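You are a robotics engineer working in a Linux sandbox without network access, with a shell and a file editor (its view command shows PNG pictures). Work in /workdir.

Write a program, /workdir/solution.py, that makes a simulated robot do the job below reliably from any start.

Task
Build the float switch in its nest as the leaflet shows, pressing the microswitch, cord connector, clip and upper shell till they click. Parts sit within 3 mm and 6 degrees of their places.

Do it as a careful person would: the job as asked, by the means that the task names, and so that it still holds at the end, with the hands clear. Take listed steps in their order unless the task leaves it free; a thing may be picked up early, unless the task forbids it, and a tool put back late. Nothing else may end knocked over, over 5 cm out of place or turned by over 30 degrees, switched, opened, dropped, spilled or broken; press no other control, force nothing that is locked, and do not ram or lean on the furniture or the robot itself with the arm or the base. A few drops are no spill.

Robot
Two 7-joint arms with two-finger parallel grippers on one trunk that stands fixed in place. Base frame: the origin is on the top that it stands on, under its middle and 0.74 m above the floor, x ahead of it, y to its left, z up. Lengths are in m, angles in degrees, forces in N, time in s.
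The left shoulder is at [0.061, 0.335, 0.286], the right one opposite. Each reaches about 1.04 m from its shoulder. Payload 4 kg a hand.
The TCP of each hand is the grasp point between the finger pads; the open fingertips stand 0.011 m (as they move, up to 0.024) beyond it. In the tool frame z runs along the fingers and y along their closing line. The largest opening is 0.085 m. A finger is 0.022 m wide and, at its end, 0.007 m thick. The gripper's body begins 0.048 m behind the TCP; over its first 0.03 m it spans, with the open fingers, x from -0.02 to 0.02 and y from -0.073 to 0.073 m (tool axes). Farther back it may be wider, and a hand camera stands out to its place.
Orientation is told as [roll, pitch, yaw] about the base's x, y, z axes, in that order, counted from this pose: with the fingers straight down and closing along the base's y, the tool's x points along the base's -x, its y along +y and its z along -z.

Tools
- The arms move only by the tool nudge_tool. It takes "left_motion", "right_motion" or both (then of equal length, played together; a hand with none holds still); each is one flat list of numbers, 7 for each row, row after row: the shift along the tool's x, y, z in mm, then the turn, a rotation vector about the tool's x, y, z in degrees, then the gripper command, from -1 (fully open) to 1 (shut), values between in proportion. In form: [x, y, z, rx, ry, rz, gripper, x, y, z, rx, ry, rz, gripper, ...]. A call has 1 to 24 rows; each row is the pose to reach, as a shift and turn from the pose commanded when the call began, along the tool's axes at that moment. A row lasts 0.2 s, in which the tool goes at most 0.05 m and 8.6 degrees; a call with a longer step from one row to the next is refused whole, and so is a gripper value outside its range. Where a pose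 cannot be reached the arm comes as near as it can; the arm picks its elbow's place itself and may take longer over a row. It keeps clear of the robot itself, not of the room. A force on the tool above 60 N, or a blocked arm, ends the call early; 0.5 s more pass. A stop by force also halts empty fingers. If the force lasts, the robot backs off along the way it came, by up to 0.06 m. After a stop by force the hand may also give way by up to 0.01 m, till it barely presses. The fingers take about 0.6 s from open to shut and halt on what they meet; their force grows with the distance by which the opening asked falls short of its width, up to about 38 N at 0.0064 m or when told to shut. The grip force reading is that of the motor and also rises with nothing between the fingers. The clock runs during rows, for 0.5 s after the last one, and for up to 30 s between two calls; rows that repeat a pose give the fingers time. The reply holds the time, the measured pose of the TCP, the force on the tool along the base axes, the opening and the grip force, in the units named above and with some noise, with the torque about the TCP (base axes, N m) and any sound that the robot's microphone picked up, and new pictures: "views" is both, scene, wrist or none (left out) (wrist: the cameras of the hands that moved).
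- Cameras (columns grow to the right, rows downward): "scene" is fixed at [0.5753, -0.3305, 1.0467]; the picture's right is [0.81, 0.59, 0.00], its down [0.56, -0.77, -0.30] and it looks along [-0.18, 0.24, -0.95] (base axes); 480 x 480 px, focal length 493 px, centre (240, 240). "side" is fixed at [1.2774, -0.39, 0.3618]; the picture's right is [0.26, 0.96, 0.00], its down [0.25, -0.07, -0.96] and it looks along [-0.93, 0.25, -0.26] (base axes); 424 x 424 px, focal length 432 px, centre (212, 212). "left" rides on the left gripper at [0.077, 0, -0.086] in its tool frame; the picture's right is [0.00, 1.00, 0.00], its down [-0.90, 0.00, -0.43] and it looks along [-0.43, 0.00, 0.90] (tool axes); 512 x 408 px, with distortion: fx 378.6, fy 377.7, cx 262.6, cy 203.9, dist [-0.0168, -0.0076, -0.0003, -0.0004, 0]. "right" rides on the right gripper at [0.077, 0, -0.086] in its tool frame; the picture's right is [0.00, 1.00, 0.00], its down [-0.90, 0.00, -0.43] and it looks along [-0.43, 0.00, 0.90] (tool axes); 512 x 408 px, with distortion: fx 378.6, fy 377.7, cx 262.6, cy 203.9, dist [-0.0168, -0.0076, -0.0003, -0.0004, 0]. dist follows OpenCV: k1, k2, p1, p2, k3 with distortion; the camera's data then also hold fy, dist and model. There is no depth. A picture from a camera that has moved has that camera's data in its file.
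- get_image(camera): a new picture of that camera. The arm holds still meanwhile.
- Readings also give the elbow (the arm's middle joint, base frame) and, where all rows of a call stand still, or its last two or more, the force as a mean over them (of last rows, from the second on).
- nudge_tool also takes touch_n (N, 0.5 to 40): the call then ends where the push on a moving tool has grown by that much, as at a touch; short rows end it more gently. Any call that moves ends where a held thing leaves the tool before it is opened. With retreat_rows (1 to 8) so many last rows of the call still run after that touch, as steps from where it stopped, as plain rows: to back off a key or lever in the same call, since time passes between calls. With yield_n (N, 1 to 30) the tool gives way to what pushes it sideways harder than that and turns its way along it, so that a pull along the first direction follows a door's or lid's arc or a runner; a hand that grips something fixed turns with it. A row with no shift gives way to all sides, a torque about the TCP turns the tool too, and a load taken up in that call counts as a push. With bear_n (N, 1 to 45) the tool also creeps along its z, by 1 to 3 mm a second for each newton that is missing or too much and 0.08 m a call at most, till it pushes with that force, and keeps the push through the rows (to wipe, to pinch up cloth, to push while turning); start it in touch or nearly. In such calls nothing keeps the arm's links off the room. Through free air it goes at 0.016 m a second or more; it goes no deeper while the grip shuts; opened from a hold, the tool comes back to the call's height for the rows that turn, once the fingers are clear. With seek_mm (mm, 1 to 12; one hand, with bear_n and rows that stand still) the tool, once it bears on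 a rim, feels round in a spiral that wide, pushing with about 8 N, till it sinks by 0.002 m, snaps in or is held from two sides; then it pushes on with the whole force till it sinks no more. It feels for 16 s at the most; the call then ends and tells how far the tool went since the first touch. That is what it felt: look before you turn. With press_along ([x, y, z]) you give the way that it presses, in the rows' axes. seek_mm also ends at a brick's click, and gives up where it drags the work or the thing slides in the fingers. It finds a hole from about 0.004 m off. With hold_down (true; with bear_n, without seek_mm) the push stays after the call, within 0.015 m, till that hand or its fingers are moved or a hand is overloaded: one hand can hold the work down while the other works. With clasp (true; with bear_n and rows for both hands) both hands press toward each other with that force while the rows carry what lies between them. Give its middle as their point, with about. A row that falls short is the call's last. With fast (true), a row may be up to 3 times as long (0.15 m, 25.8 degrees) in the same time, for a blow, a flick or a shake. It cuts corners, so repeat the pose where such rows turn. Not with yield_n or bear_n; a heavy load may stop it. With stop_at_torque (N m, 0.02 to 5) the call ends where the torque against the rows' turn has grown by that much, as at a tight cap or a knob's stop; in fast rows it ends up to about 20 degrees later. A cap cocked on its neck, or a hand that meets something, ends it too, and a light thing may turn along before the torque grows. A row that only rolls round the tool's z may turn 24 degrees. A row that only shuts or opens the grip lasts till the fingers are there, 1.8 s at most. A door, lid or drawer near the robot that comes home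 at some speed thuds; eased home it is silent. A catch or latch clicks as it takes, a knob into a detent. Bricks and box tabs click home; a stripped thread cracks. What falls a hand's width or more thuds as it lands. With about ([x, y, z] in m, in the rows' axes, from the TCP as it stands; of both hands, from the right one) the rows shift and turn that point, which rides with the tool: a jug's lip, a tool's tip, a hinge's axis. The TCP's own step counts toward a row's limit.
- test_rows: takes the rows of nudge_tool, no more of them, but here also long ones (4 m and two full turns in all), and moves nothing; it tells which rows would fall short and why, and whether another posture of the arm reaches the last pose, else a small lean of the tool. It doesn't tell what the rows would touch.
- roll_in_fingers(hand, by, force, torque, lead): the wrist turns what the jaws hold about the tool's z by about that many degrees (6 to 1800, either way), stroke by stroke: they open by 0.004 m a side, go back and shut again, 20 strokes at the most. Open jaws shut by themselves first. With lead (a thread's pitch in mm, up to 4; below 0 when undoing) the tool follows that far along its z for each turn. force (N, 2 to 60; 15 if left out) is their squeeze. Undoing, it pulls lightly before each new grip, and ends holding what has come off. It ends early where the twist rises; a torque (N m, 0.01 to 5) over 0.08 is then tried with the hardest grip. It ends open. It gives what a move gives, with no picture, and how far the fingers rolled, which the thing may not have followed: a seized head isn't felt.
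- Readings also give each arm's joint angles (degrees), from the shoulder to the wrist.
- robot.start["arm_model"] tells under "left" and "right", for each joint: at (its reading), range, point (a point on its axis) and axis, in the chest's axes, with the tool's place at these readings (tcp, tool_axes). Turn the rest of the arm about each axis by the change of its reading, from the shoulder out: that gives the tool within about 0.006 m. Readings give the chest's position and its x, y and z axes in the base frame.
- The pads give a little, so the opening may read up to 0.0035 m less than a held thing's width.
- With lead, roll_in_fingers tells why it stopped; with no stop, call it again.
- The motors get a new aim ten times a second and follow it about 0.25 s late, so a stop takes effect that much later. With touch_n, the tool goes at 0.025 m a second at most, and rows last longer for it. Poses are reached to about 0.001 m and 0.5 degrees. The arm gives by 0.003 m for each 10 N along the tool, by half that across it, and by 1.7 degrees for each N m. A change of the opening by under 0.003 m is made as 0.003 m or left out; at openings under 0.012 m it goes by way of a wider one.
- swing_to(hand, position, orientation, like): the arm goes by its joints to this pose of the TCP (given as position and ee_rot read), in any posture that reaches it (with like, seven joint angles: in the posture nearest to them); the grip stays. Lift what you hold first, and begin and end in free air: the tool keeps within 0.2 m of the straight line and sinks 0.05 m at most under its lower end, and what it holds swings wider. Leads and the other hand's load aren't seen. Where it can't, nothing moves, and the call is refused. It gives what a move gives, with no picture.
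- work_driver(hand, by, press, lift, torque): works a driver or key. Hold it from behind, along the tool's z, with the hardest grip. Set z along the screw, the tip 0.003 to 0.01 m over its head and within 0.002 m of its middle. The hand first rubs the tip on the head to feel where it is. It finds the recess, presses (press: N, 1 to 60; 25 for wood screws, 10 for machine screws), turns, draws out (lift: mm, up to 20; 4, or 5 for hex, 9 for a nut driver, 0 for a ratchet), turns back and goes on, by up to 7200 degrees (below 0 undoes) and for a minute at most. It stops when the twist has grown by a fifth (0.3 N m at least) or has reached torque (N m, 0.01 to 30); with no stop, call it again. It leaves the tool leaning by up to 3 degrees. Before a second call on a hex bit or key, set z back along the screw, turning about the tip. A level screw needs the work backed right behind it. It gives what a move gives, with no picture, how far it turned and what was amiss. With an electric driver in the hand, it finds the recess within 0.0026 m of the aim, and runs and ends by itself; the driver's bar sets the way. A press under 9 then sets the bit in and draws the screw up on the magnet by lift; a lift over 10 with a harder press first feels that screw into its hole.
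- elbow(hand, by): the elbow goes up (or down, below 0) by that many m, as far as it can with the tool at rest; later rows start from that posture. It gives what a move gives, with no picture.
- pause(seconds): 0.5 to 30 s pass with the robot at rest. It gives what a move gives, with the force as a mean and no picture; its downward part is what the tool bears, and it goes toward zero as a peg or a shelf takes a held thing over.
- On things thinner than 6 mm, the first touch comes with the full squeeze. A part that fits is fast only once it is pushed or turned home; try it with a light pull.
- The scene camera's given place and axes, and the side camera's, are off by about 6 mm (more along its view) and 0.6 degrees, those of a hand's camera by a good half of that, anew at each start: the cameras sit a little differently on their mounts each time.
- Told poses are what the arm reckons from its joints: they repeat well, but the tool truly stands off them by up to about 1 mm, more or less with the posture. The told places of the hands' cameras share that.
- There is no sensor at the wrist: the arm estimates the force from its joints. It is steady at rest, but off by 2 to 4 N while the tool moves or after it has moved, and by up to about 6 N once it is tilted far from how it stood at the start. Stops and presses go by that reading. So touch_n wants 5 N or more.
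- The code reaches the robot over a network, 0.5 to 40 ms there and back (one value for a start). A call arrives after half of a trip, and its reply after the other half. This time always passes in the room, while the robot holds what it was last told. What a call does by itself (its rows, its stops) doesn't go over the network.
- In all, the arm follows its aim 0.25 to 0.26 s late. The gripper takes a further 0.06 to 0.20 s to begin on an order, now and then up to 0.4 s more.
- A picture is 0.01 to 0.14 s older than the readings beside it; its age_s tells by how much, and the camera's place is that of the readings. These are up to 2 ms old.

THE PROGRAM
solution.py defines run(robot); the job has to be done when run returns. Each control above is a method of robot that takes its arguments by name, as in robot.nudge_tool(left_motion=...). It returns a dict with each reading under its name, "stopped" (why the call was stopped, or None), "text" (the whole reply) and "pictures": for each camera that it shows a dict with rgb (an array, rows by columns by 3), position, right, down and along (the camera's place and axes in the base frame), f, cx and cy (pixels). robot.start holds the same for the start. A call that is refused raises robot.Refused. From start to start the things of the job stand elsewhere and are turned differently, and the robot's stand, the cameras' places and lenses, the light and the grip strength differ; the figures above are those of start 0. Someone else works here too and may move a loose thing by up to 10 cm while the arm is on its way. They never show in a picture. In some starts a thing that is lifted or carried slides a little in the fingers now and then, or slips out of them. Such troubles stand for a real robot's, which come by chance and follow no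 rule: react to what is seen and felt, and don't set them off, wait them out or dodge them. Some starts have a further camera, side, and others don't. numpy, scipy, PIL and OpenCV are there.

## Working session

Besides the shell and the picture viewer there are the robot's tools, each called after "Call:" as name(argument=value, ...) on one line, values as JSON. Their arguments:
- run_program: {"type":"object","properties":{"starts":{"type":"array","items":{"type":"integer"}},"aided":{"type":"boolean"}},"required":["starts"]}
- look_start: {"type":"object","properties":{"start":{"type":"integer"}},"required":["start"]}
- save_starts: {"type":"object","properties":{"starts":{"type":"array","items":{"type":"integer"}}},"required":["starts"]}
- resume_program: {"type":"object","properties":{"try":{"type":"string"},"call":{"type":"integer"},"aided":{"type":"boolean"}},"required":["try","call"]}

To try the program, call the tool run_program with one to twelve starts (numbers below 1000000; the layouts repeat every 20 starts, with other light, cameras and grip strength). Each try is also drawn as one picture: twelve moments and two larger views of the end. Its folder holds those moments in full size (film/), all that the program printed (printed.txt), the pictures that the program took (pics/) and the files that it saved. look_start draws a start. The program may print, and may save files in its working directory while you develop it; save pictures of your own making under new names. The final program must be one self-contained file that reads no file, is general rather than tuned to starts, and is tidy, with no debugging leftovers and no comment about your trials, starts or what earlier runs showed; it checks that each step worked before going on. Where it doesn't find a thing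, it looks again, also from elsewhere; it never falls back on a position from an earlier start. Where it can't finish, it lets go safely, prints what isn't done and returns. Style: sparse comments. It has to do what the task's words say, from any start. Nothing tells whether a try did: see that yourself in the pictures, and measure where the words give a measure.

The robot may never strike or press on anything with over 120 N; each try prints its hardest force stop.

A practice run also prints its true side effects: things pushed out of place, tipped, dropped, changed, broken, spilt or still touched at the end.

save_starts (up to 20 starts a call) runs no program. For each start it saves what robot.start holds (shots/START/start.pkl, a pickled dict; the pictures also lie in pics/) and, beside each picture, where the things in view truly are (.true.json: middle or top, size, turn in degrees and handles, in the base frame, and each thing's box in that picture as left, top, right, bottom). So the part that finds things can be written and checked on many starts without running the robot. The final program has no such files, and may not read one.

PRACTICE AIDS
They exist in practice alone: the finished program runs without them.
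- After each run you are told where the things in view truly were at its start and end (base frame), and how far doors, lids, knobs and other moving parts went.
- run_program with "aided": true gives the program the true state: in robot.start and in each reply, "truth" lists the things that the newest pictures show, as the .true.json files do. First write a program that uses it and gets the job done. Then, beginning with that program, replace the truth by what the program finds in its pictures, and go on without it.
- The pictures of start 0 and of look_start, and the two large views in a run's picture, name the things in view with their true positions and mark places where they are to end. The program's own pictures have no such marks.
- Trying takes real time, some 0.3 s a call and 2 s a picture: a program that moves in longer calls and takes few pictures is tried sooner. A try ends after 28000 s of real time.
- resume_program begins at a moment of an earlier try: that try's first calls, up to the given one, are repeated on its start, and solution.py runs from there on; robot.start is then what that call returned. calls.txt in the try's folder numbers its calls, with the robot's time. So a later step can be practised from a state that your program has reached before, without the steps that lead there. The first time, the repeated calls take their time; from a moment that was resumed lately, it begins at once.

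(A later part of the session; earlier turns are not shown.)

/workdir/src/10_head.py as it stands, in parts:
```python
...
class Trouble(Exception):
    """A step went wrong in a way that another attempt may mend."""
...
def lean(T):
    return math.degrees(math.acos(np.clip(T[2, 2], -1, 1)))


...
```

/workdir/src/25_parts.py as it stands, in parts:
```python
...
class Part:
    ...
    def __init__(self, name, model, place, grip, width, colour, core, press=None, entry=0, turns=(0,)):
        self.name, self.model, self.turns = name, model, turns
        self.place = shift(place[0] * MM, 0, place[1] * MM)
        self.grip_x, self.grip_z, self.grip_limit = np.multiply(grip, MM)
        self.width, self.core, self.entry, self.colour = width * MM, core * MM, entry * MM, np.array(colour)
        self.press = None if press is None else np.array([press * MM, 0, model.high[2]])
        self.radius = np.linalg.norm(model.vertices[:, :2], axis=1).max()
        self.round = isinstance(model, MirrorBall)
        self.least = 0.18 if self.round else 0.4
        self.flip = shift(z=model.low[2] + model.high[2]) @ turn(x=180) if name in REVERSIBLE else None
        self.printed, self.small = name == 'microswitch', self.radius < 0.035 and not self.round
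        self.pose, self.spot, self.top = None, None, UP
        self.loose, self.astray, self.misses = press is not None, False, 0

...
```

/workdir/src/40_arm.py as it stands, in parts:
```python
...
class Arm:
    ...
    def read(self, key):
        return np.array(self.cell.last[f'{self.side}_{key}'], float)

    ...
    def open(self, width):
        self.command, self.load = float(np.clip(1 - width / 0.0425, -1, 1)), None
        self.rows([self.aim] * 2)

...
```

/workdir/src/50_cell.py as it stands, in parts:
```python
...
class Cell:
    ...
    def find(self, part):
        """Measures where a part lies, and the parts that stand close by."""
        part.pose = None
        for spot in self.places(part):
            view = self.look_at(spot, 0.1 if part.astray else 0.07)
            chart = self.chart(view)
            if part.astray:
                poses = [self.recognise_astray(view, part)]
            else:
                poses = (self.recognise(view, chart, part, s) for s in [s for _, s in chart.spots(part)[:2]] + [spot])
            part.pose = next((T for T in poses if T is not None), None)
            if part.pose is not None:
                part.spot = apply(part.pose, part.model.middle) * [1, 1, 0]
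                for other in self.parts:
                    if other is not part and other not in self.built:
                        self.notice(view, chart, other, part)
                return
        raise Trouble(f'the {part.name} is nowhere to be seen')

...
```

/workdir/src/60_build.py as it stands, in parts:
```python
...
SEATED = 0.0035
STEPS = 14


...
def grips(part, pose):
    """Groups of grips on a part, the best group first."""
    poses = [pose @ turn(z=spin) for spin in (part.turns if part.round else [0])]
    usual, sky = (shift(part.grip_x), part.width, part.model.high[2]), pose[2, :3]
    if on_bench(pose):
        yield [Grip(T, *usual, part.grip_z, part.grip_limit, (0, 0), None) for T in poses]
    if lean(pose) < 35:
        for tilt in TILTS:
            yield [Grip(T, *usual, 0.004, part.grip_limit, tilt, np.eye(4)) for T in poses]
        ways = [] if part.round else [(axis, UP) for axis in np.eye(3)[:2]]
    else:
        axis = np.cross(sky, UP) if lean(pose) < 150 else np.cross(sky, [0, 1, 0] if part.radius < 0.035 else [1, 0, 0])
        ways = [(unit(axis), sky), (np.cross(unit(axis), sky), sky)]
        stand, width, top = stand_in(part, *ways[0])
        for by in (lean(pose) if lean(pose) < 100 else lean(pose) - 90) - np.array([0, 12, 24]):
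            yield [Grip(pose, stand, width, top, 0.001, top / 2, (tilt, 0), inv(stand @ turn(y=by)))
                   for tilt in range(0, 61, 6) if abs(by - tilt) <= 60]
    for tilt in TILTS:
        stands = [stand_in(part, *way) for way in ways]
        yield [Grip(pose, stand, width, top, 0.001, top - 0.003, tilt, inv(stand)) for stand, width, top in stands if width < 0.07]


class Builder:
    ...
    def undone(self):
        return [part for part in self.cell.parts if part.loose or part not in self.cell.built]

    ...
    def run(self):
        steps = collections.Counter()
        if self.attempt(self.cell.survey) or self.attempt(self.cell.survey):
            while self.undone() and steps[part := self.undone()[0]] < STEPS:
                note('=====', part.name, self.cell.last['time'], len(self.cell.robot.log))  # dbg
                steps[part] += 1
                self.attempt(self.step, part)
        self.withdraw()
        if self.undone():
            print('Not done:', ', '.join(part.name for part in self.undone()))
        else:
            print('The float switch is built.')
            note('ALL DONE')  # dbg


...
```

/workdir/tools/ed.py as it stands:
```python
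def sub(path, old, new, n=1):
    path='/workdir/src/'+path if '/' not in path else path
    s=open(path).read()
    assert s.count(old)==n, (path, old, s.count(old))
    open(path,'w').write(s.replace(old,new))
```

```bash
cd /workdir; F='^nest moved\|^in hand\|as much as was asked\|^hover\|^guesses\|astray took\|^mount\|^spot\|^print\|^push'; awk '/===== striker/{f=1} /===== clip/{f=0} f' runs/029_start32/notes.txt | grep -v "$F" | cut -c1-190 | head -60; awk '/===== upper/{f=1} f' runs/029_start32/notes.txt | grep -v "$F" | cut -c1-190 | head -40
```

```text
===== striker 952.4 456
recognise striker 0.784 (378.7 118.3 -0.1 | -0.0 -0.0 -3.4) colour 1.632
grasp (0, 0) True right width 0.018 lie None
track (378.6 118.3 -0.2 | -0.0 -0.0 -3.5) 0.82
track (378.2 117.9 -0.3 | -0.0 -0.0 -3.5) 0.783
gripped (378.3 118.3 -0.3 | 0.0 -0.3 -3.7) 0.729 width 0.018 in hand (-0.1 0.0 0.0 | -0.1 -0.2 -0.3)
TROUBLE TEST DROP of the striker 975.2 473
===== striker 975.2 473
astray striker score 6.785 share 0.458 [375.1 -90.5   6.1] yaw 69.428 lean 90.002 TRUE c(375.0 -92.0 7.0) yaw 70.0 tilt 90 z [-0.005, 0.019]
recognise upper shell 0.871 (419.1 -94.0 -0.1 | -0.0 -0.0 71.6) colour 0.009
grasp (36, 0) False right width 0.019 lie 0.0
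track (366.2 -87.7 6.1 | 89.9 30.4 68.6) 0.367
track (362.7 -89.0 6.2 | 90.0 30.8 68.6) 0.258
TROUBLE the striker is no longer there 1002.2 485
===== striker 1002.2 485
astray striker score 6.167 share 0.425 [375.7 -90.9   6.2] yaw 69.709 lean 90.006 TRUE c(375.0 -92.0 7.0) yaw 70.0 tilt 90 z [-0.005, 0.019]
recognise upper shell 0.917 (419.8 -94.6 0.0 | -0.0 -0.0 71.3) colour 0.152
grasp (30, 0) False right width 0.019 lie 0.0
track (359.8 -85.4 6.3 | 90.1 30.5 69.4) 0.281
track (363.1 -86.9 6.4 | 90.2 30.3 70.2) 0.231
TROUBLE the striker is no longer there 1032.0 497
===== striker 1032.0 497
astray striker score 6.03 share 0.418 [375.6 -90.8   6.1] yaw 69.853 lean 90.006 TRUE c(375.0 -92.0 7.0) yaw 70.0 tilt 90 z [-0.005, 0.019]
recognise upper shell 0.91 (419.7 -94.5 -0.0 | -0.0 -0.0 71.3) colour 0.124
grasp (36, 0) False left width 0.019 lie 0.0
track (363.9 -88.1 6.0 | 89.9 30.7 69.3) 0.308
track (360.7 -90.3 5.9 | 89.9 30.5 70.2) 0.254
TROUBLE the striker is no longer there 1068.7 508
===== striker 1068.7 508
astray striker score 5.621 share 0.403 [375.  -91.8   6.5] yaw 70.168 lean 90.0 TRUE c(375.0 -92.0 7.0) yaw 70.0 tilt 90 z [-0.005, 0.019]
recognise upper shell 0.821 (419.1 -95.3 0.8 | -0.0 -0.0 72.1) colour 0.623
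grasp (42, 0) False right width 0.019 lie 0.0
track (384.1 -94.3 6.4 | -90.3 30.9 69.4) 0.71
track (383.7 -94.8 6.0 | -89.9 30.7 69.0) 0.834
gripped (383.6 -94.8 6.0 | -89.9 30.7 69.1) 0.122 width 0.016 in hand (0.5 1.0 0.2 | -0.0 -0.2 0.3)
set down at (350.2 -24.6 -0.2 | 0.0 0.0 -149.3)
===== striker 1129.7 529
astray striker score 12.301 share 0.872 [351.6 -22.5   9.4] yaw -178.335 lean 0.009 TRUE c(351.0 -23.0 10.0) yaw -179.0 tilt 180 z [0.0, 0.02]
recognise upper shell 0.92 (419.4 -94.4 -0.3 | -0.0 0.0 71.8) colour 0.193
grasp (0, 0) True right width 0.018 lie None
track (351.5 -22.5 -0.5 | -0.0 0.0 -178.2) 0.832
track (351.6 -22.2 -0.7 | -0.0 -0.0 -178.5) 0.725
gripped (351.7 -22.3 -0.7 | -0.0 -0.1 -178.6) 0.675 width 0.018 in hand (0.3 -0.0 0.3 | -0.2 -0.2 -0.1)
down (-0.7 -0.3 0.6 | -0.1 0.2 -0.1) [ 0.8 -1.1  0.6] proud 0.673
built striker (-0.6 -0.2 0.4 | 0.7 -0.2 0.2) 0.804 TRUE c(3.1 -0.4 18.1) yaw -0 tilt 180 z [0.015, 0.035]
===== steel ball 1170.0 555
recognise steel ball 0.421 (262.6 -472.2 -0.0 | -0.0 0.0 0.4) colour 0.315
grasp (0, 0) True right width 0.019 lie None
track (262.7 -472.7 -0.1 | 0.0 0.0 39.5) 0.498
track (262.6 -472.8 -0.2 | 0.0 -0.0 38.3) 0.465
gripped (262.7 -472.8 -0.2 | -0.0 -0.1 40.0) 0.383 width 0.019 in hand (0.3 0.0 0.1 | -0.1 -0.1 -0.1)
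TROUBLE TEST DROP of the steel ball 1196.2 571
===== steel ball 1196.2 571
astray steel ball score 0.574 share 0.085 [340.9 -76.3  17.1] yaw 0.0 lean 0.0 TRUE c(536.0 -249.0 10.0) yaw 84.0 tilt 75 z [-0.003, 0.022]
astray steel ball score 6.666 share 0.581 [ 536.5 -247.9    9.5] yaw 8.864 lean 0.003 TRUE c(536.0 -249.0 10.0) yaw 84.0 tilt 75 z [-0.003, 0.022]
grasp (0, 0) True right width 0.019 lie None
track (535.9 -248.2 0.0 | 0.0 0.0 41.0) 0.444
track (535.6 -248.4 -0.0 | 0.0 0.0 43.0) 0.426
gripped (535.7 -248.5 -0.0 | 0.0 0.1 40.0) 0.357 width 0.019 in hand (-0.1 -0.1 -0.0 | -0.1 0.2 -0.1)
down (-0.3 -0.1 7.3 | -0.1 0.1 -0.0) [ 1.2 -0.7  1.2] proud 7.366
===== upper shell 1337.1 665
recognise upper shell 0.843 (420.0 -94.2 0.4 | -0.0 0.0 72.1) colour 0.062
grasp (0, 0) True right width 0.057 lie None
track (420.7 -93.3 -0.3 | -0.0 0.0 72.4) 0.962
track (420.5 -93.8 -0.2 | -0.0 0.0 72.5) 0.901
gripped (420.4 -93.7 -0.3 | -0.1 0.1 72.8) 0.864 width 0.057 in hand (-0.3 0.2 -0.5 | -0.2 -0.0 0.5)
TROUBLE TEST DROP of the upper shell 1373.8 682
===== upper shell 1373.8 682
astray upper shell score 13.185 share 0.658 [ 262.8 -143.3   34. ] yaw -110.542 lean 38.431 TRUE c(263.0 -144.0 35.0) yaw -110.0 tilt 40 z [0.001, 0.07]
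grasp (18, 0) False left width 0.107 lie 0.0
track (270.6 -146.7 23.6 | 38.3 4.4 -110.2) 0.829
TROUBLE the left hand met something on its way 1409.3 693
===== upper shell 1409.3 693
astray upper shell score 5.721 share 0.224 [ 264.2 -146.4   32.6] yaw -113.321 lean 143.454 TRUE c(263.0 -144.0 35.0) yaw -111.0 tilt 40 z [0.001, 0.07]
astray upper shell score 6.089 share 0.395 [ 265.1 -144.    27.1] yaw -106.44 lean 14.246 TRUE c(263.0 -144.0 35.0) yaw -111.0 tilt 40 z [0.001, 0.07]
grasp (32, 18) False left width 0.058 lie 0.0
track (259.2 -147.6 13.3 | -8.8 -11.3 -107.7) 0.146
TROUBLE the upper shell is no longer there 1482.1 713
===== upper shell 1482.1 713
astray upper shell score 9.555 share 0.492 [ 262.6 -144.9   34.8] yaw -110.721 lean 33.9 TRUE c(263.0 -144.0 35.0) yaw -111.0 tilt 40 z [0.001, 0.07]
grasp (0, 0) False left width 0.057 lie 0.0
track (270.6 -147.1 23.5 | 34.1 3.6 -110.9) 0.536
track (270.4 -146.9 24.0 | 35.2 4.9 -111.5) 0.618
gripped (270.4 -147.6 24.3 | 35.3 4.9 -111.7) 0.644 width 0.058 in hand (0.3 0.0 0.2 | 0.2 -0.2 0.1)
set down at (158.0 -72.3 0.0 | 0.0 0.0 90.1)
===== upper shell 1542.7 732
astray upper shell score 18.514 share 0.87 [158.4 -72.4  15.8] yaw 91.383 lean 0.024 TRUE c(158.0 -73.0 14.0) yaw 91.0 tilt 0 z [0.0, 0.029]
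grasp (0, 0) True left width 0.057 lie None
track (158.0 -72.5 1.3 | -0.0 -0.0 91.4) 0.947
track (158.0 -72.8 1.1 | -0.0 -0.0 91.4) 0.887
gripped (158.1 -72.7 1.2 | -0.0 -0.1 91.4) 0.841 width 0.057 in hand (0.1 0.1 -0.1 | 0.2 -0.0 0.1)
SLID (0.5 -0.4 -0.2 | 0.0 -1.4 -0.8) kept 0.557 free 0.774 px 1.251 TRUE c(-1.0 -1.0 79.8) yaw -1 tilt 0 z [0.073, 0.102]
down (0.2 0.9 1.5 | -0.0 -0.1 -0.0) [-1.  -0.9  4.4] proud 1.566
built upper shell (-0.0 0.5 1.4 | -0.5 -1.3 0.2) 0.891 TRUE c(-0.8 0.1 25.8) yaw -0 tilt 0 z [0.019, 0.048]
press touch (-0.1 0.3 -1.1 | -0.2 0.1 0.1) [ 0.8 -0.5 -0.3]
   [nudge_tool t=1607.7] heard: snap
built upper shell (-0.4 0.4 -0.1 | -0.7 -2.1 0.0) 0.856 TRUE c(-1.1 -0.1 23.6) yaw -0 tilt 0 z [0.018, 0.047]
ALL DONE
END sim time 1616.0 calls 771 real 1399
```

```bash
cd /workdir; python3 - <<'E'
exec(open('tools/ed.py').read())
sub('60_build.py',"    if lean(pose) < 35:\n","    if lean(pose) < 45:\n")
sub('60_build.py',"for tilt in range(0, 61, 6) if abs(by - tilt) <= 60]","for tilt in range(0, 61, 6) if abs(by - tilt) <= 60 and width < WIDEST]")
sub('60_build.py',"for stand, width, top in stands if width < 0.07]","for stand, width, top in stands if width < WIDEST]")
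sub('60_build.py',"STEPS = 14\n","WIDEST = 0.07\nSTEPS = 16\n")
sub('60_build.py','''        steps = collections.Counter()
''','')
sub('60_build.py',"steps[part := self.undone()[0]] < STEPS:","(part := self.undone()[0]).steps < STEPS:")
sub('60_build.py',"                steps[part] += 1\n","                part.steps += 1\n")
sub('25_parts.py',"self.loose, self.astray, self.misses = press is not None, False, 0","self.loose, self.astray, self.misses, self.steps = press is not None, False, 0, 0")
sub('50_cell.py',"        raise Trouble(f'the {part.name} is nowhere to be seen')","        part.steps += 3\n        raise Trouble(f'the {part.name} is nowhere to be seen')")
E
cp -r src src_030; python3 tools/build.py
```

```text
1896 lines
```

Call:
run_program(starts=[33,34,35,37,38,39,40,41,42,43,44,47])

```text
start 33: the program ran to its end; ended at 971 s after 625 calls; force stops 0; side effects: none; picture: runs/030_start33/film.png
truly, at the start (base frame, m): lower shell middle [0.205, -0.054, 0.009], turned 39.0 degrees; ball cage middle [0.423, -0.169, 0.008], turned 173.0 degrees; striker middle [0.498, 0.039, 0.01], turned 77.0 degrees; steel ball middle [0.535, -0.177, 0.01], turned 5.0 degrees; microswitch middle [0.43, 0.088, 0.005], turned 129.0 degrees; cord connector middle [0.308, -0.059, 0.008], turned 164.0 degrees; cage clip middle [0.623, 0.032, 0.008], turned -50.0 degrees; upper shell middle [0.322, -0.212, 0.014], turned 157.0 degrees; leaflet middle [0.468, 0.313, 0.133], turned 8.0 degrees
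truly, at the end (base frame, m): lower shell middle [0.453, -0.05, 0.017], turned 1.0 degrees; ball cage middle [0.439, -0.045, 0.025], turned -179.0 degrees; striker middle [0.398, -0.274, 0.01], turned 90.0 degrees; steel ball middle [0.535, -0.177, 0.01], turned 5.0 degrees; microswitch middle [0.475, -0.05, 0.023], turned 1.0 degrees; cord connector middle [0.511, -0.05, 0.022], turned 0.0 degrees; cage clip middle [0.623, 0.032, 0.008], turned -50.0 degrees; upper shell middle [0.322, -0.212, 0.014], turned 157.0 degrees
Trouble: the striker does not go in
Trouble: the striker does not go in
Trouble: the striker is no longer there
Trouble: the striker does not go in
Not done: striker, steel ball, clip, upper shell
END sim time 970.6 calls 624 real 845

start 34: the program ran to its end; ended at 422 s after 277 calls; force stops 0; side effects: none; picture: runs/030_start34/film.png
truly, at the start (base frame, m): lower shell middle [0.333, -0.12, 0.009], turned 136.0 degrees; ball cage middle [0.175, -0.073, 0.008], turned -61.0 degrees; striker middle [0.651, 0.001, 0.01], turned 92.0 degrees; steel ball middle [0.726, -0.235, 0.01], turned -139.0 degrees; microswitch middle [0.539, -0.152, 0.005], turned -144.0 degrees; cord connector middle [0.526, -0.218, 0.008], turned 38.0 degrees; cage clip middle [0.375, 0.062, 0.008], turned 57.0 degrees; upper shell middle [0.754, -0.021, 0.014], turned 97.0 degrees; leaflet middle [0.472, 0.294, 0.133], turned -6.0 degrees
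truly, at the end (base frame, m): lower shell middle [0.502, -0.05, 0.017], turned 0.0 degrees; ball cage middle [0.485, -0.051, 0.02], turned 0.0 degrees; striker middle [0.505, -0.051, 0.025], turned 1.0 degrees; steel ball middle [0.481, -0.05, 0.024], turned -100.0 degrees; microswitch middle [0.524, -0.051, 0.023], turned -1.0 degrees; cord connector middle [0.56, -0.051, 0.022], turned 0.0 degrees; cage clip middle [0.485, -0.051, 0.032], turned 0.0 degrees; upper shell middle [0.502, -0.05, 0.032], turned -1.0 degrees
Trouble: the microswitch is no longer there
The float switch is built.
END sim time 422.1 calls 275 real 378

start 35: the program ran to its end; ended at 618 s after 352 calls; force stops 0; side effects: none; picture: runs/030_start35/film.png
truly, at the start (base frame, m): lower shell middle [0.294, -0.111, 0.009], turned 132.0 degrees; ball cage middle [0.295, -0.382, 0.008], turned -80.0 degrees; striker middle [0.412, -0.199, 0.01], turned 49.0 degrees; steel ball middle [0.392, -0.329, 0.01], turned 20.0 degrees; microswitch middle [0.125, -0.1, 0.005], turned -22.0 degrees; cord connector middle [0.424, -0.392, 0.008], turned -27.0 degrees; cage clip middle [0.18, -0.315, 0.008], turned 138.0 degrees; upper shell middle [0.512, -0.293, 0.014], turned 62.0 degrees; leaflet middle [0.497, 0.011, 0.133], turned -39.0 degrees
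truly, at the end (base frame, m): lower shell middle [0.213, -0.214, 0.017], turned -45.0 degrees; ball cage middle [0.201, -0.202, 0.02], turned -44.0 degrees; striker middle [0.215, -0.216, 0.025], turned -45.0 degrees; steel ball middle [0.196, -0.198, 0.024], turned -150.0 degrees; microswitch middle [0.229, -0.229, 0.023], turned -44.0 degrees; cord connector middle [0.255, -0.254, 0.022], turned -44.0 degrees; cage clip middle [0.201, -0.202, 0.032], turned 136.0 degrees; upper shell middle [0.213, -0.214, 0.032], turned -44.0 degrees
Trouble: the upper shell is no longer there
Trouble: the upper shell slipped out of the fingers
The float switch is built.
END sim time 618.1 calls 352 real 522

start 37: the program ran to its end; ended at 382 s after 257 calls; force stops 0; side effects: none; picture: runs/030_start37/film.png
truly, at the start (base frame, m): lower shell middle [0.237, -0.215, 0.009], turned -153.0 degrees; ball cage middle [0.228, -0.037, 0.008], turned 174.0 degrees; striker middle [0.246, 0.037, 0.01], turned 39.0 degrees; steel ball middle [0.603, -0.134, 0.01], turned -58.0 degrees; microswitch middle [0.188, 0.02, 0.005], turned 32.0 degrees; cord connector middle [0.335, -0.267, 0.008], turned -166.0 degrees; cage clip middle [0.464, -0.175, 0.008], turned -143.0 degrees; upper shell middle [0.488, 0.031, 0.014], turned -61.0 degrees; leaflet middle [0.425, 0.257, 0.133], turned -8.0 degrees
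truly, at the end (base frame, m): lower shell middle [0.402, -0.1, 0.017], turned 0.0 degrees; ball cage middle [0.384, -0.1, 0.02], turned 1.0 degrees; striker middle [0.406, -0.1, 0.025], turned 1.0 degrees; steel ball middle [0.382, -0.1, 0.024], turned -18.0 degrees; microswitch middle [0.424, -0.1, 0.023], turned 0.0 degrees; cord connector middle [0.46, -0.099, 0.022], turned 0.0 degrees; cage clip middle [0.384, -0.1, 0.032], turned -180.0 degrees; upper shell middle [0.402, -0.1, 0.032], turned 0.0 degrees
Trouble: the microswitch is no longer there
The float switch is built.
END sim time 382.4 calls 257 real 362

start 38: the program ran to its end; ended at 345 s after 239 calls; force stops 0; side effects: none; picture: runs/030_start38/film.png
truly, at the start (base frame, m): lower shell middle [0.419, 0.093, 0.009], turned -31.0 degrees; ball cage middle [0.41, -0.292, 0.008], turned 68.0 degrees; striker middle [0.361, 0.008, 0.01], turned -75.0 degrees; steel ball middle [0.172, -0.244, 0.01], turned 32.0 degrees; microswitch middle [0.243, 0.118, 0.005], turned -42.0 degrees; cord connector middle [0.301, 0.018, 0.008], turned 66.0 degrees; cage clip middle [0.201, 0.056, 0.008], turned 124.0 degrees; upper shell middle [0.314, -0.427, 0.014], turned 11.0 degrees; leaflet middle [0.652, -0.093, 0.133], turned -84.0 degrees
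truly, at the end (base frame, m): lower shell middle [0.3, -0.152, 0.017], turned -90.0 degrees; ball cage middle [0.3, -0.134, 0.02], turned -90.0 degrees; striker middle [0.3, -0.156, 0.025], turned -90.0 degrees; steel ball middle [0.301, -0.131, 0.024], turned 162.0 degrees; microswitch middle [0.3, -0.174, 0.023], turned -90.0 degrees; cord connector middle [0.3, -0.21, 0.022], turned -90.0 degrees; cage clip middle [0.3, -0.134, 0.032], turned 90.0 degrees; upper shell middle [0.3, -0.152, 0.032], turned -90.0 degrees
The float switch is built.
END sim time 344.5 calls 239 real 334

start 39: the program ran to its end; ended at 363 s after 252 calls; force stops 0; side effects: none; picture: runs/030_start39/film.png
truly, at the start (base frame, m): lower shell middle [0.384, -0.19, 0.009], turned -65.0 degrees; ball cage middle [0.294, -0.211, 0.008], turned -40.0 degrees; striker middle [0.474, -0.254, 0.01], turned -18.0 degrees; steel ball middle [0.57, 0.016, 0.01], turned -27.0 degrees; microswitch middle [0.554, 0.079, 0.005], turned -58.0 degrees; cord connector middle [0.608, -0.203, 0.008], turned 94.0 degrees; cage clip middle [0.23, -0.009, 0.008], turned 26.0 degrees; upper shell middle [0.662, -0.059, 0.014], turned 115.0 degrees; leaflet middle [0.558, 0.25, 0.133], turned 11.0 degrees
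truly, at the end (base frame, m): lower shell middle [0.502, -0.1, 0.017], turned 0.0 degrees; ball cage middle [0.484, -0.1, 0.02], turned 0.0 degrees; striker middle [0.506, -0.1, 0.025], turned 0.0 degrees; steel ball middle [0.481, -0.1, 0.024], turned -26.0 degrees; microswitch middle [0.524, -0.1, 0.023], turned 0.0 degrees; cord connector middle [0.56, -0.1, 0.022], turned 0.0 degrees; cage clip middle [0.484, -0.1, 0.032], turned 0.0 degrees; upper shell middle [0.502, -0.1, 0.032], turned 0.0 degrees
The float switch is built.
END sim time 362.7 calls 252 real 339

start 40: the program ran to its end; ended at 111 s after 67 calls; force stops 0; side effects: none; picture: runs/030_start40/film.png
truly, at the start (base frame, m): lower shell middle [0.15, 0.067, 0.009], turned -81.0 degrees; ball cage middle [0.26, -0.038, 0.008], turned 13.0 degrees; striker middle [0.405, -0.215, 0.01], turned -114.0 degrees; steel ball middle [0.501, -0.2, 0.01], turned -26.0 degrees; microswitch middle [0.28, -0.171, 0.005], turned 154.0 degrees; cord connector middle [0.424, 0.046, 0.008], turned -91.0 degrees; cage clip middle [0.721, -0.03, 0.008], turned 28.0 degrees; upper shell middle [0.514, -0.35, 0.014], turned -64.0 degrees; leaflet middle [0.433, 0.254, 0.133], turned -5.0 degrees
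truly, at the end (base frame, m): lower shell middle [0.15, 0.067, 0.009], turned -81.0 degrees; ball cage middle [0.26, -0.038, 0.008], turned 13.0 degrees; striker middle [0.405, -0.215, 0.01], turned -114.0 degrees; steel ball middle [0.501, -0.2, 0.01], turned -26.0 degrees; microswitch middle [0.28, -0.171, 0.005], turned 154.0 degrees; cord connector middle [0.424, 0.046, 0.008], turned -91.0 degrees; cage clip middle [0.721, -0.03, 0.008], turned 28.0 degrees; upper shell middle [0.514, -0.35, 0.014], turned -64.0 degrees
Trouble: the nest and the leaflet are not to be seen
Trouble: the nest and the leaflet are not to be seen
Not done: lower shell, microswitch, cord connector, ball cage, striker, steel ball, clip, upper shell
END sim time 110.7 calls 67 real 114

start 41: the program ran to its end; ended at 548 s after 334 calls; force stops 0; side effects: none; picture: runs/030_start41/film.png
truly, at the start (base frame, m): lower shell middle [0.41, 0.081, 0.009], turned 147.0 degrees; ball cage middle [0.294, -0.182, 0.008], turned 87.0 degrees; striker middle [0.281, -0.077, 0.01], turned 38.0 degrees; steel ball middle [0.616, -0.081, 0.01], turned -126.0 degrees; microswitch middle [0.184, -0.176, 0.005], turned 151.0 degrees; cord connector middle [0.528, 0.001, 0.008], turned -111.0 degrees; cage clip middle [0.734, -0.087, 0.008], turned 59.0 degrees; upper shell middle [0.399, -0.247, 0.014], turned 166.0 degrees; leaflet middle [0.417, 0.258, 0.133], turned 3.0 degrees
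truly, at the end (base frame, m): lower shell middle [0.453, -0.1, 0.017], turned 0.0 degrees; ball cage middle [0.436, -0.099, 0.02], turned -1.0 degrees; striker middle [0.458, -0.099, 0.025], turned 0.0 degrees; steel ball middle [0.432, -0.099, 0.024], turned -162.0 degrees; microswitch middle [0.475, -0.1, 0.023], turned 0.0 degrees; cord connector middle [0.511, -0.1, 0.022], turned -1.0 degrees; cage clip middle [0.436, -0.099, 0.032], turned 179.0 degrees; upper shell middle [0.452, -0.1, 0.032], turned 0.0 degrees
Trouble: the steel ball slipped out of the fingers
Trouble: the steel ball slipped out of the fingers
The float switch is built.
END sim time 548.1 calls 334 real 497

start 42: the program ran to its end; ended at 339 s after 247 calls; force stops 0; side effects: none; picture: runs/030_start42/film.png
truly, at the start (base frame, m): lower shell middle [0.35, -0.112, 0.009], turned -92.0 degrees; ball cage middle [0.387, 0.141, 0.008], turned -87.0 degrees; striker middle [0.209, 0.006, 0.01], turned -44.0 degrees; steel ball middle [0.564, 0.045, 0.01], turned -83.0 degrees; microswitch middle [0.273, -0.054, 0.005], turned 0.0 degrees; cord connector middle [0.524, 0.041, 0.008], turned -58.0 degrees; cage clip middle [0.723, 0.064, 0.008], turned -30.0 degrees; upper shell middle [0.7, -0.053, 0.014], turned 21.0 degrees; leaflet middle [0.498, 0.31, 0.133], turned -5.0 degrees
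truly, at the end (base frame, m): lower shell middle [0.502, -0.05, 0.017], turned 0.0 degrees; ball cage middle [0.485, -0.05, 0.02], turned 0.0 degrees; striker middle [0.507, -0.049, 0.025], turned 0.0 degrees; steel ball middle [0.482, -0.05, 0.024], turned -83.0 degrees; microswitch middle [0.524, -0.05, 0.023], turned 0.0 degrees; cord connector middle [0.56, -0.05, 0.022], turned 0.0 degrees; cage clip middle [0.485, -0.05, 0.032], turned 0.0 degrees; upper shell middle [0.502, -0.05, 0.032], turned 0.0 degrees
The float switch is built.
END sim time 339.4 calls 247 real 314

start 43: the program ran to its end; ended at 372 s after 268 calls; force stops 0; side effects: none; picture: runs/030_start43/film.png
truly, at the start (base frame, m): lower shell middle [0.366, -0.175, 0.009], turned -130.0 degrees; ball cage middle [0.321, -0.013, 0.008], turned -74.0 degrees; striker middle [0.319, 0.103, 0.01], turned -34.0 degrees; steel ball middle [0.739, 0.13, 0.01], turned -36.0 degrees; microswitch middle [0.38, -0.06, 0.005], turned 35.0 degrees; cord connector middle [0.524, -0.183, 0.008], turned 55.0 degrees; cage clip middle [0.537, 0.112, 0.008], turned 80.0 degrees; upper shell middle [0.639, 0.064, 0.014], turned 91.0 degrees; leaflet middle [0.592, 0.299, 0.133], turned -4.0 degrees
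truly, at the end (base frame, m): lower shell middle [0.502, -0.05, 0.017], turned 0.0 degrees; ball cage middle [0.485, -0.051, 0.02], turned 0.0 degrees; striker middle [0.507, -0.051, 0.025], turned 0.0 degrees; steel ball middle [0.481, -0.051, 0.024], turned -36.0 degrees; microswitch middle [0.524, -0.05, 0.023], turned -1.0 degrees; cord connector middle [0.56, -0.05, 0.022], turned 1.0 degrees; cage clip middle [0.485, -0.051, 0.032], turned 0.0 degrees; upper shell middle [0.502, -0.05, 0.032], turned 0.0 degrees
The float switch is built.
END sim time 372.2 calls 268 real 370

start 44: the program ran to its end; ended at 544 s after 330 calls; force stops 0; side effects: none; picture: runs/030_start44/film.png
truly, at the start (base frame, m): lower shell middle [0.324, -0.122, 0.009], turned -131.0 degrees; ball cage middle [0.33, 0.086, 0.008], turned 59.0 degrees; striker middle [0.371, -0.033, 0.01], turned -122.0 degrees; steel ball middle [0.641, -0.205, 0.01], turned -66.0 degrees; microswitch middle [0.496, -0.167, 0.005], turned 162.0 degrees; cord connector middle [0.553, -0.14, 0.008], turned 41.0 degrees; cage clip middle [0.668, 0.072, 0.008], turned 80.0 degrees; upper shell middle [0.414, 0.084, 0.014], turned -93.0 degrees; leaflet middle [0.404, 0.276, 0.133], turned -6.0 degrees
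truly, at the end (base frame, m): lower shell middle [0.502, -0.05, 0.017], turned 0.0 degrees; ball cage middle [0.485, -0.05, 0.02], turned 0.0 degrees; striker middle [0.506, -0.05, 0.025], turned 1.0 degrees; steel ball middle [0.483, -0.05, 0.024], turned -53.0 degrees; microswitch middle [0.525, -0.05, 0.023], turned 1.0 degrees; cord connector middle [0.56, -0.051, 0.022], turned -1.0 degrees; cage clip middle [0.485, -0.05, 0.032], turned 0.0 degrees; upper shell middle [0.502, -0.05, 0.032], turned -1.0 degrees
Trouble: the lower shell is no longer there
Trouble: the microswitch slipped out of the fingers
The float switch is built.
END sim time 544.2 calls 330 real 468

start 47: the program ran to its end; ended at 395 s after 271 calls; force stops 0; side effects: none; picture: runs/030_start47/film.png
truly, at the start (base frame, m): lower shell middle [0.163, 0.049, 0.009], turned 22.0 degrees; ball cage middle [0.17, -0.044, 0.008], turned 35.0 degrees; striker middle [0.189, -0.11, 0.01], turned 60.0 degrees; steel ball middle [0.422, 0.036, 0.01], turned 54.0 degrees; microswitch middle [0.099, 0.134, 0.005], turned -166.0 degrees; cord connector middle [0.385, -0.237, 0.008], turned -70.0 degrees; cage clip middle [0.121, -0.172, 0.008], turned 24.0 degrees; upper shell middle [0.435, -0.084, 0.014], turned -114.0 degrees; leaflet middle [0.639, -0.073, 0.133], turned -87.0 degrees
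truly, at the end (base frame, m): lower shell middle [0.3, -0.053, 0.017], turned -90.0 degrees; ball cage middle [0.299, -0.035, 0.02], turned -90.0 degrees; striker middle [0.3, -0.057, 0.025], turned -91.0 degrees; steel ball middle [0.299, -0.032, 0.024], turned 44.0 degrees; microswitch middle [0.3, -0.075, 0.023], turned -90.0 degrees; cord connector middle [0.3, -0.111, 0.022], turned -90.0 degrees; cage clip middle [0.299, -0.035, 0.032], turned 90.0 degrees; upper shell middle [0.3, -0.053, 0.032], turned -90.0 degrees
The float switch is built.
END sim time 395.0 calls 271 real 381
```

```bash
cd /workdir; ls; wc -l src/*; python3 tools/rep.py 30 30 | head -300
```

```text
pics
runs
shots
solution.py
src
src_009
src_014
src_020
src_022
src_025
src_030
start0
tools
view
   85 src/10_head.py
  143 src/20_mesh.py
  159 src/25_parts.py
  273 src/30_view.py
   95 src/35_chart.py
  338 src/40_arm.py
  361 src/50_cell.py
  377 src/60_build.py
 1831 total
## 030_start33 NOT DONE snaps 2 ['END sim time 970.6 calls 624 real 845']
    striker : down (-0.5 -0.2 13.3 | 0.1 -0.3 -0.3) [ 1.5  0.1 -0.3] proud 13.309
    striker : down (-1.4 -0.1 13.0 | 0.2 0.0 -0.2) [ 0.4 -0.2  0.3] proud 13.049
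    striker : down (-0.7 0.3 13.6 | 0.2 0.0 -0.2) [ 0.5 -1.2 -0.1] proud 13.682
    striker : down (-0.9 -0.2 13.2 | 0.2 0.0 -0.1) [1.4 0.8 0.3] proud 13.243
    striker : down (-1.1 0.1 13.3 | 0.2 0.0 -0.1) [0.7 0.8 0.3] proud 13.331
    striker : down (-1.1 -0.1 13.3 | 0.2 0.0 -0.3) [-0.4  0.1  0.8] proud 13.3
    striker : down (-1.2 -0.2 13.2 | 0.2 -0.1 -0.2) [1.  0.8 1.4] proud 13.216
    striker : down (-0.7 -0.0 13.3 | 0.2 -0.1 -0.2) [0.1 0.5 1.4] proud 13.305
    striker : TROUBLE the striker does not go in 263.1 205
    striker : set down at (493.8 -153.7 -0.2 | 0.0 0.0 0.1)
    striker : down (-1.2 0.0 13.5 | 0.0 -0.1 -0.2) [-0.5 -0.1  3.2] proud 13.496
    striker : down (-1.0 -0.0 13.7 | 0.0 -0.1 -0.2) [-0.2 -1.4  2.2] proud 13.699
    striker : down (-1.0 0.2 13.6 | 0.0 -0.1 -0.3) [0.7 0.  1.7] proud 13.611
    striker : down (-1.5 -0.1 13.6 | 0.0 -0.1 -0.2) [-0.3  1.   1.7] proud 13.59
    striker : down (-1.0 0.6 13.8 | 0.0 -0.1 -0.2) [ 0.3 -1.1  1.5] proud 13.769
    striker : down (-1.2 0.2 13.4 | 0.0 -0.1 -0.0) [ 0.4 -0.2  1.2] proud 13.445
    striker : down (-0.8 0.5 13.7 | 0.0 -0.1 0.2) [0.7 0.2 2.1] proud 13.716
    striker : down (-1.6 0.1 13.4 | 0.0 -0.1 0.2) [-0.9  0.6  1.9] proud 13.422
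    striker : TROUBLE the striker does not go in 343.8 283
    striker : set down at (445.8 38.3 -0.2 | 0.0 0.0 -0.1)
    striker : TROUBLE the striker is no longer there 371.4 297
    striker : astray striker score 10.413 share 0.72 [456.4  93.1   9.8] yaw -0.179 lean 179.991
    striker : down (-1.0 -0.5 12.7 | -0.0 0.1 -0.2) [ 1.7 -0.4  1.6] proud 12.701
    striker : down (-1.0 -0.1 12.8 | -0.0 0.1 -0.2) [ 1.   1.4 -1.8] proud 12.789
    striker : down (-1.0 -0.6 13.5 | -0.0 0.1 -0.2) [ 0.2  1.3 -0.7] proud 13.539
## 030_start34 DONE snaps 4 ['END sim time 422.1 calls 275 real 378']
    microswitch : TROUBLE the microswitch is no longer there 68.2 45
    striker : SLID (-0.3 -0.1 -0.6 | -0.0 1.8 -0.3) kept 0.533 free 0.742 px 1.784
    upper shell : grasp (-8, -6) False right width 0.057 lie 0.0
    upper shell : set down at (710.4 -154.4 0.0 | 0.0 0.0 0.1)
    upper shell : astray upper shell score 19.333 share 0.905 [ 710.8 -154.7   14.1] yaw -0.264 lean 0.013
## 030_start35 DONE snaps 4 ['END sim time 618.1 calls 352 real 522']
    lower shell : SLID (2.0 0.3 -3.2 | 0.1 7.0 0.6) kept 0.239 free 0.559 px 12.44
    cord connector : grasp (0, 0) False right width 0.016 lie 0.0
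    cord connector : set down at (325.5 -323.5 0.0 | 0.0 0.0 -45.0)
    cord connector : astray cord connector score 7.584 share 0.465 [ 326.1 -324.     7.7] yaw -45.629 lean 0.002
    ball cage : grasp (-8, 0) False left width 0.027 lie 0.0
    ball cage : set down at (374.0 -252.0 0.0 | 0.0 0.0 -44.9)
    ball cage : astray ball cage score 16.732 share 0.62 [ 374.4 -252.7    7.8] yaw -44.98 lean 0.015
    striker : SLID (-0.6 0.0 -0.2 | 0.0 3.5 0.1) kept 0.415 free 0.605 px 1.894
    steel ball : grasp (0, 0) False right width 0.019 lie 0.0
    steel ball : set down at (350.0 -300.0 -0.0 | 0.0 0.0 -45.0)
    steel ball : astray steel ball score 6.254 share 0.561 [ 350.2 -299.5    9.2] yaw -3.867 lean 0.002
    steel ball : SLID (2.4 0.3 0.8 | -0.0 0.0 -0.0) kept 0.209 free 0.368 px 7.108
    clip : SLID (0.1 0.0 -2.7 | -0.0 -0.2 -0.1) kept 0.289 free 0.583 px 6.0
    upper shell : grasp (0, 0) False right width 0.057 lie 0.0
    upper shell : TROUBLE the upper shell is no longer there 471.8 280
    upper shell : grasp (0, 0) False right width 0.057 lie 0.0
    upper shell : set down at (181.7 -35.7 0.0 | 0.0 0.0 135.1)
    upper shell : astray upper shell score 18.722 share 0.887 [181.7 -35.9  14.2] yaw 134.717 lean 0.018
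    upper shell : [nudge_tool t=541.7] stopped in row 6 (left hand): the held thing left the tool; the commanded pose is now the measured one
    upper shell : TROUBLE the upper shell slipped out of the fingers 541.7 310
    upper shell : astray upper shell score 20.191 share 0.941 [196.8 -59.6  14.7] yaw 152.152 lean 0.023
    upper shell : SLID (-0.2 -0.2 -0.0 | 0.0 -0.8 -0.4) kept 0.528 free 0.784 px 1.358
## 030_start37 DONE snaps 4 ['END sim time 382.4 calls 257 real 362']
    microswitch : TROUBLE the microswitch is no longer there 89.0 54
    striker : SLID (-0.2 -0.0 -0.4 | -0.0 2.3 -0.0) kept 0.501 free 0.743 px 1.273
    clip : down (0.5 0.2 6.8 | 0.0 0.0 0.1) [ 1.  -0.2  3.3] proud 6.789
    upper shell : down (0.1 0.3 2.5 | 0.1 -0.3 0.0) [1.3 0.6 1.6] proud 2.816
## 030_start38 DONE snaps 4 ['END sim time 344.5 calls 239 real 334']
    upper shell : SLID (1.9 -0.5 -1.3 | 0.0 1.6 -1.3) kept 0.234 free 0.799 px 5.403
## 030_start39 DONE snaps 4 ['END sim time 362.7 calls 252 real 339']
## 030_start40 NOT DONE snaps 0 ['END sim time 110.7 calls 67 real 114']
     : TROUBLE the nest and the leaflet are not to be seen 59.4 42
     : TROUBLE the nest and the leaflet are not to be seen 104.9 66
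## 030_start41 DONE snaps 4 ['END sim time 548.1 calls 334 real 497']
    steel ball : [swing_to t=245.9] heard: thud / stopped (right hand): the held thing left the tool; the commanded pose is now the measured one
    steel ball : NOTE resync (116.8 -20.5 1.1 | 0.1 -0.1 -0.0)
    steel ball : TROUBLE the steel ball slipped out of the fingers 245.9 167
    steel ball : astray steel ball score 4.213 share 0.397 [595.5 -82.1   9.2] yaw 4.59 lean 0.002
    steel ball : [swing_to t=270.1] stopped (right hand): the held thing left the tool; the commanded pose is now the measured one
    steel ball : NOTE resync (78.2 -15.5 -8.2 | -0.1 -0.1 36.1)
    steel ball : TROUBLE the steel ball slipped out of the fingers 270.1 184
    steel ball : astray steel ball score 0 share 0
    steel ball : astray steel ball score 4.323 share 0.412 [485.1 155.5   9.5] yaw -5.342 lean 0.0
    steel ball : grasp (-32, 0) False right width 0.019 lie 0.0
    steel ball : set down at (494.0 86.5 -0.0 | 0.0 0.0 0.0)
    steel ball : astray steel ball score 7.0 share 0.605 [496.1  87.3   9.2] yaw -1.464 lean 0.003
    clip : SLID (0.2 -0.0 -2.6 | -0.0 -0.0 0.2) kept 0.356 free 0.732 px 6.229
    upper shell : SLID (0.8 -0.4 -1.4 | 0.0 2.8 -1.0) kept 0.284 free 0.802 px 3.961
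    upper shell : SLID (0.1 -0.1 1.4 | 0.1 -3.3 -0.4) kept 0.518 free 0.906 px 1.835
    upper shell : down (0.4 0.1 5.9 | 0.1 -3.7 -0.5) [ 0.8 -1.9  0.9] proud 9.015
    upper shell : down (0.4 0.2 2.5 | 0.1 -0.5 -0.0) [ 0.8 -1.5  2. ] proud 2.96
    upper shell : NOTE resync (-0.1 0.2 -2.2 | -0.1 -0.5 -0.1)
## 030_start42 DONE snaps 4 ['END sim time 339.4 calls 247 real 314']
    upper shell : down (0.4 0.4 2.5 | -0.0 -0.1 0.2) [1.3 1.1 1.8] proud 2.657
## 030_start43 DONE snaps 4 ['END sim time 372.2 calls 268 real 370']
    ball cage : SLID (0.4 -0.0 -2.2 | -0.1 -0.4 0.0) kept 0.414 free 0.656 px 4.837
    clip : SLID (0.6 -0.1 -4.1 | 0.0 0.1 -0.1) kept 0.267 free 0.679 px 9.146
    upper shell : SLID (0.4 -0.1 1.1 | 0.1 -3.4 -0.1) kept 0.625 free 0.946 px 1.381
    upper shell : down (1.0 -0.6 5.0 | 0.2 -3.9 -0.2) [-1.2  0.3  8.5] proud 8.385
    upper shell : SLID (0.5 0.0 1.3 | 0.1 -3.3 -0.0) kept 0.641 free 0.921 px 1.485
    upper shell : down (0.6 -0.5 5.3 | 0.0 -3.6 0.1) [-1.6  0.7  7.5] proud 8.373
    upper shell : down (0.2 -0.1 5.2 | 0.2 -0.2 0.0) [-0.4  0.   1.2] proud 5.505
    upper shell : down (0.4 -0.7 2.4 | 0.1 0.1 0.0) [-0.4  0.5  4.1] proud 2.523
## 030_start44 DONE snaps 4 ['END sim time 544.2 calls 330 real 468']
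    lower shell : TROUBLE the lower shell is no longer there 47.6 33
    microswitch : [swing_to t=130.3] stopped (right hand): the held thing left the tool; the commanded pose is now the measured one
    microswitch : NOTE resync (26.2 -98.2 5.5 | -0.3 0.2 168.6)
    microswitch : TROUBLE the microswitch slipped out of the fingers 130.3 76
    microswitch : astray microswitch score 13.117 share 0.764 [ 500.9 -143.1    4.4] yaw 98.584 lean 0.13
    microswitch : grasp (36, 0) False right width 0.022 lie 90.132
    microswitch : set down at (447.8 -195.5 13.9 | 90.1 -0.0 -179.9)
    microswitch : astray microswitch score 7.959 share 0.602 [ 447.6 -187.1   13.1] yaw 0.031 lean 90.001
    microswitch : grasp (42, 0) False right width 0.022 lie 0.0
    microswitch : set down at (423.0 -167.1 0.0 | 0.0 0.0 90.0)
    microswitch : astray microswitch score 12.697 share 0.714 [ 423.1 -166.7    4. ] yaw -89.71 lean 179.877
    microswitch : SLID (1.1 -0.0 -1.5 | -0.0 -3.1 0.0) kept 0.562 free 0.775 px 1.596
    cord connector : down (1.1 -0.3 2.9 | -0.1 -0.2 0.1) [1.7 0.4 1.5] proud 3.003
    steel ball : SLID (-0.7 0.2 -0.2 | -0.0 -0.0 0.0) kept 0.342 free 0.46 px 1.523
    clip : SLID (0.1 -0.0 -1.4 | 0.1 -0.2 0.2) kept 0.469 free 0.752 px 3.084
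    upper shell : SLID (2.6 -0.2 -1.5 | 0.0 3.2 -0.6) kept 0.233 free 0.85 px 8.37
    upper shell : down (0.5 0.3 2.2 | 0.0 -0.2 -0.2) [-1.3 -0.5  5.1] proud 2.382
## 030_start47 DONE snaps 4 ['END sim time 395.0 calls 271 real 381']
    lower shell : grasp (8, 0) False left width 0.052 lie 0.0
    lower shell : set down at (254.0 126.2 0.0 | 0.0 0.0 -90.1)
    lower shell : astray lower shell score 30.937 share 0.777 [254.4 125.2   8.6] yaw -89.739 lean 0.023
    microswitch : SLID (-0.0 -0.1 -1.7 | -0.0 -3.3 0.0) kept 0.19 free 0.775 px 5.026
    clip : SLID (-0.0 0.0 -2.5 | 0.0 0.0 0.1) kept 0.381 free 0.685 px 5.336
    upper shell : SLID (0.6 0.1 1.5 | 0.0 -4.1 0.3) kept 0.583 free 0.886 px 1.465
    upper shell : down (-0.5 0.2 5.5 | 0.0 -4.0 0.3) [-0.8  1.   3.9] proud 8.831
    upper shell : NOTE resync (0.6 1.0 -1.5 | -0.1 0.1 -0.0)
```

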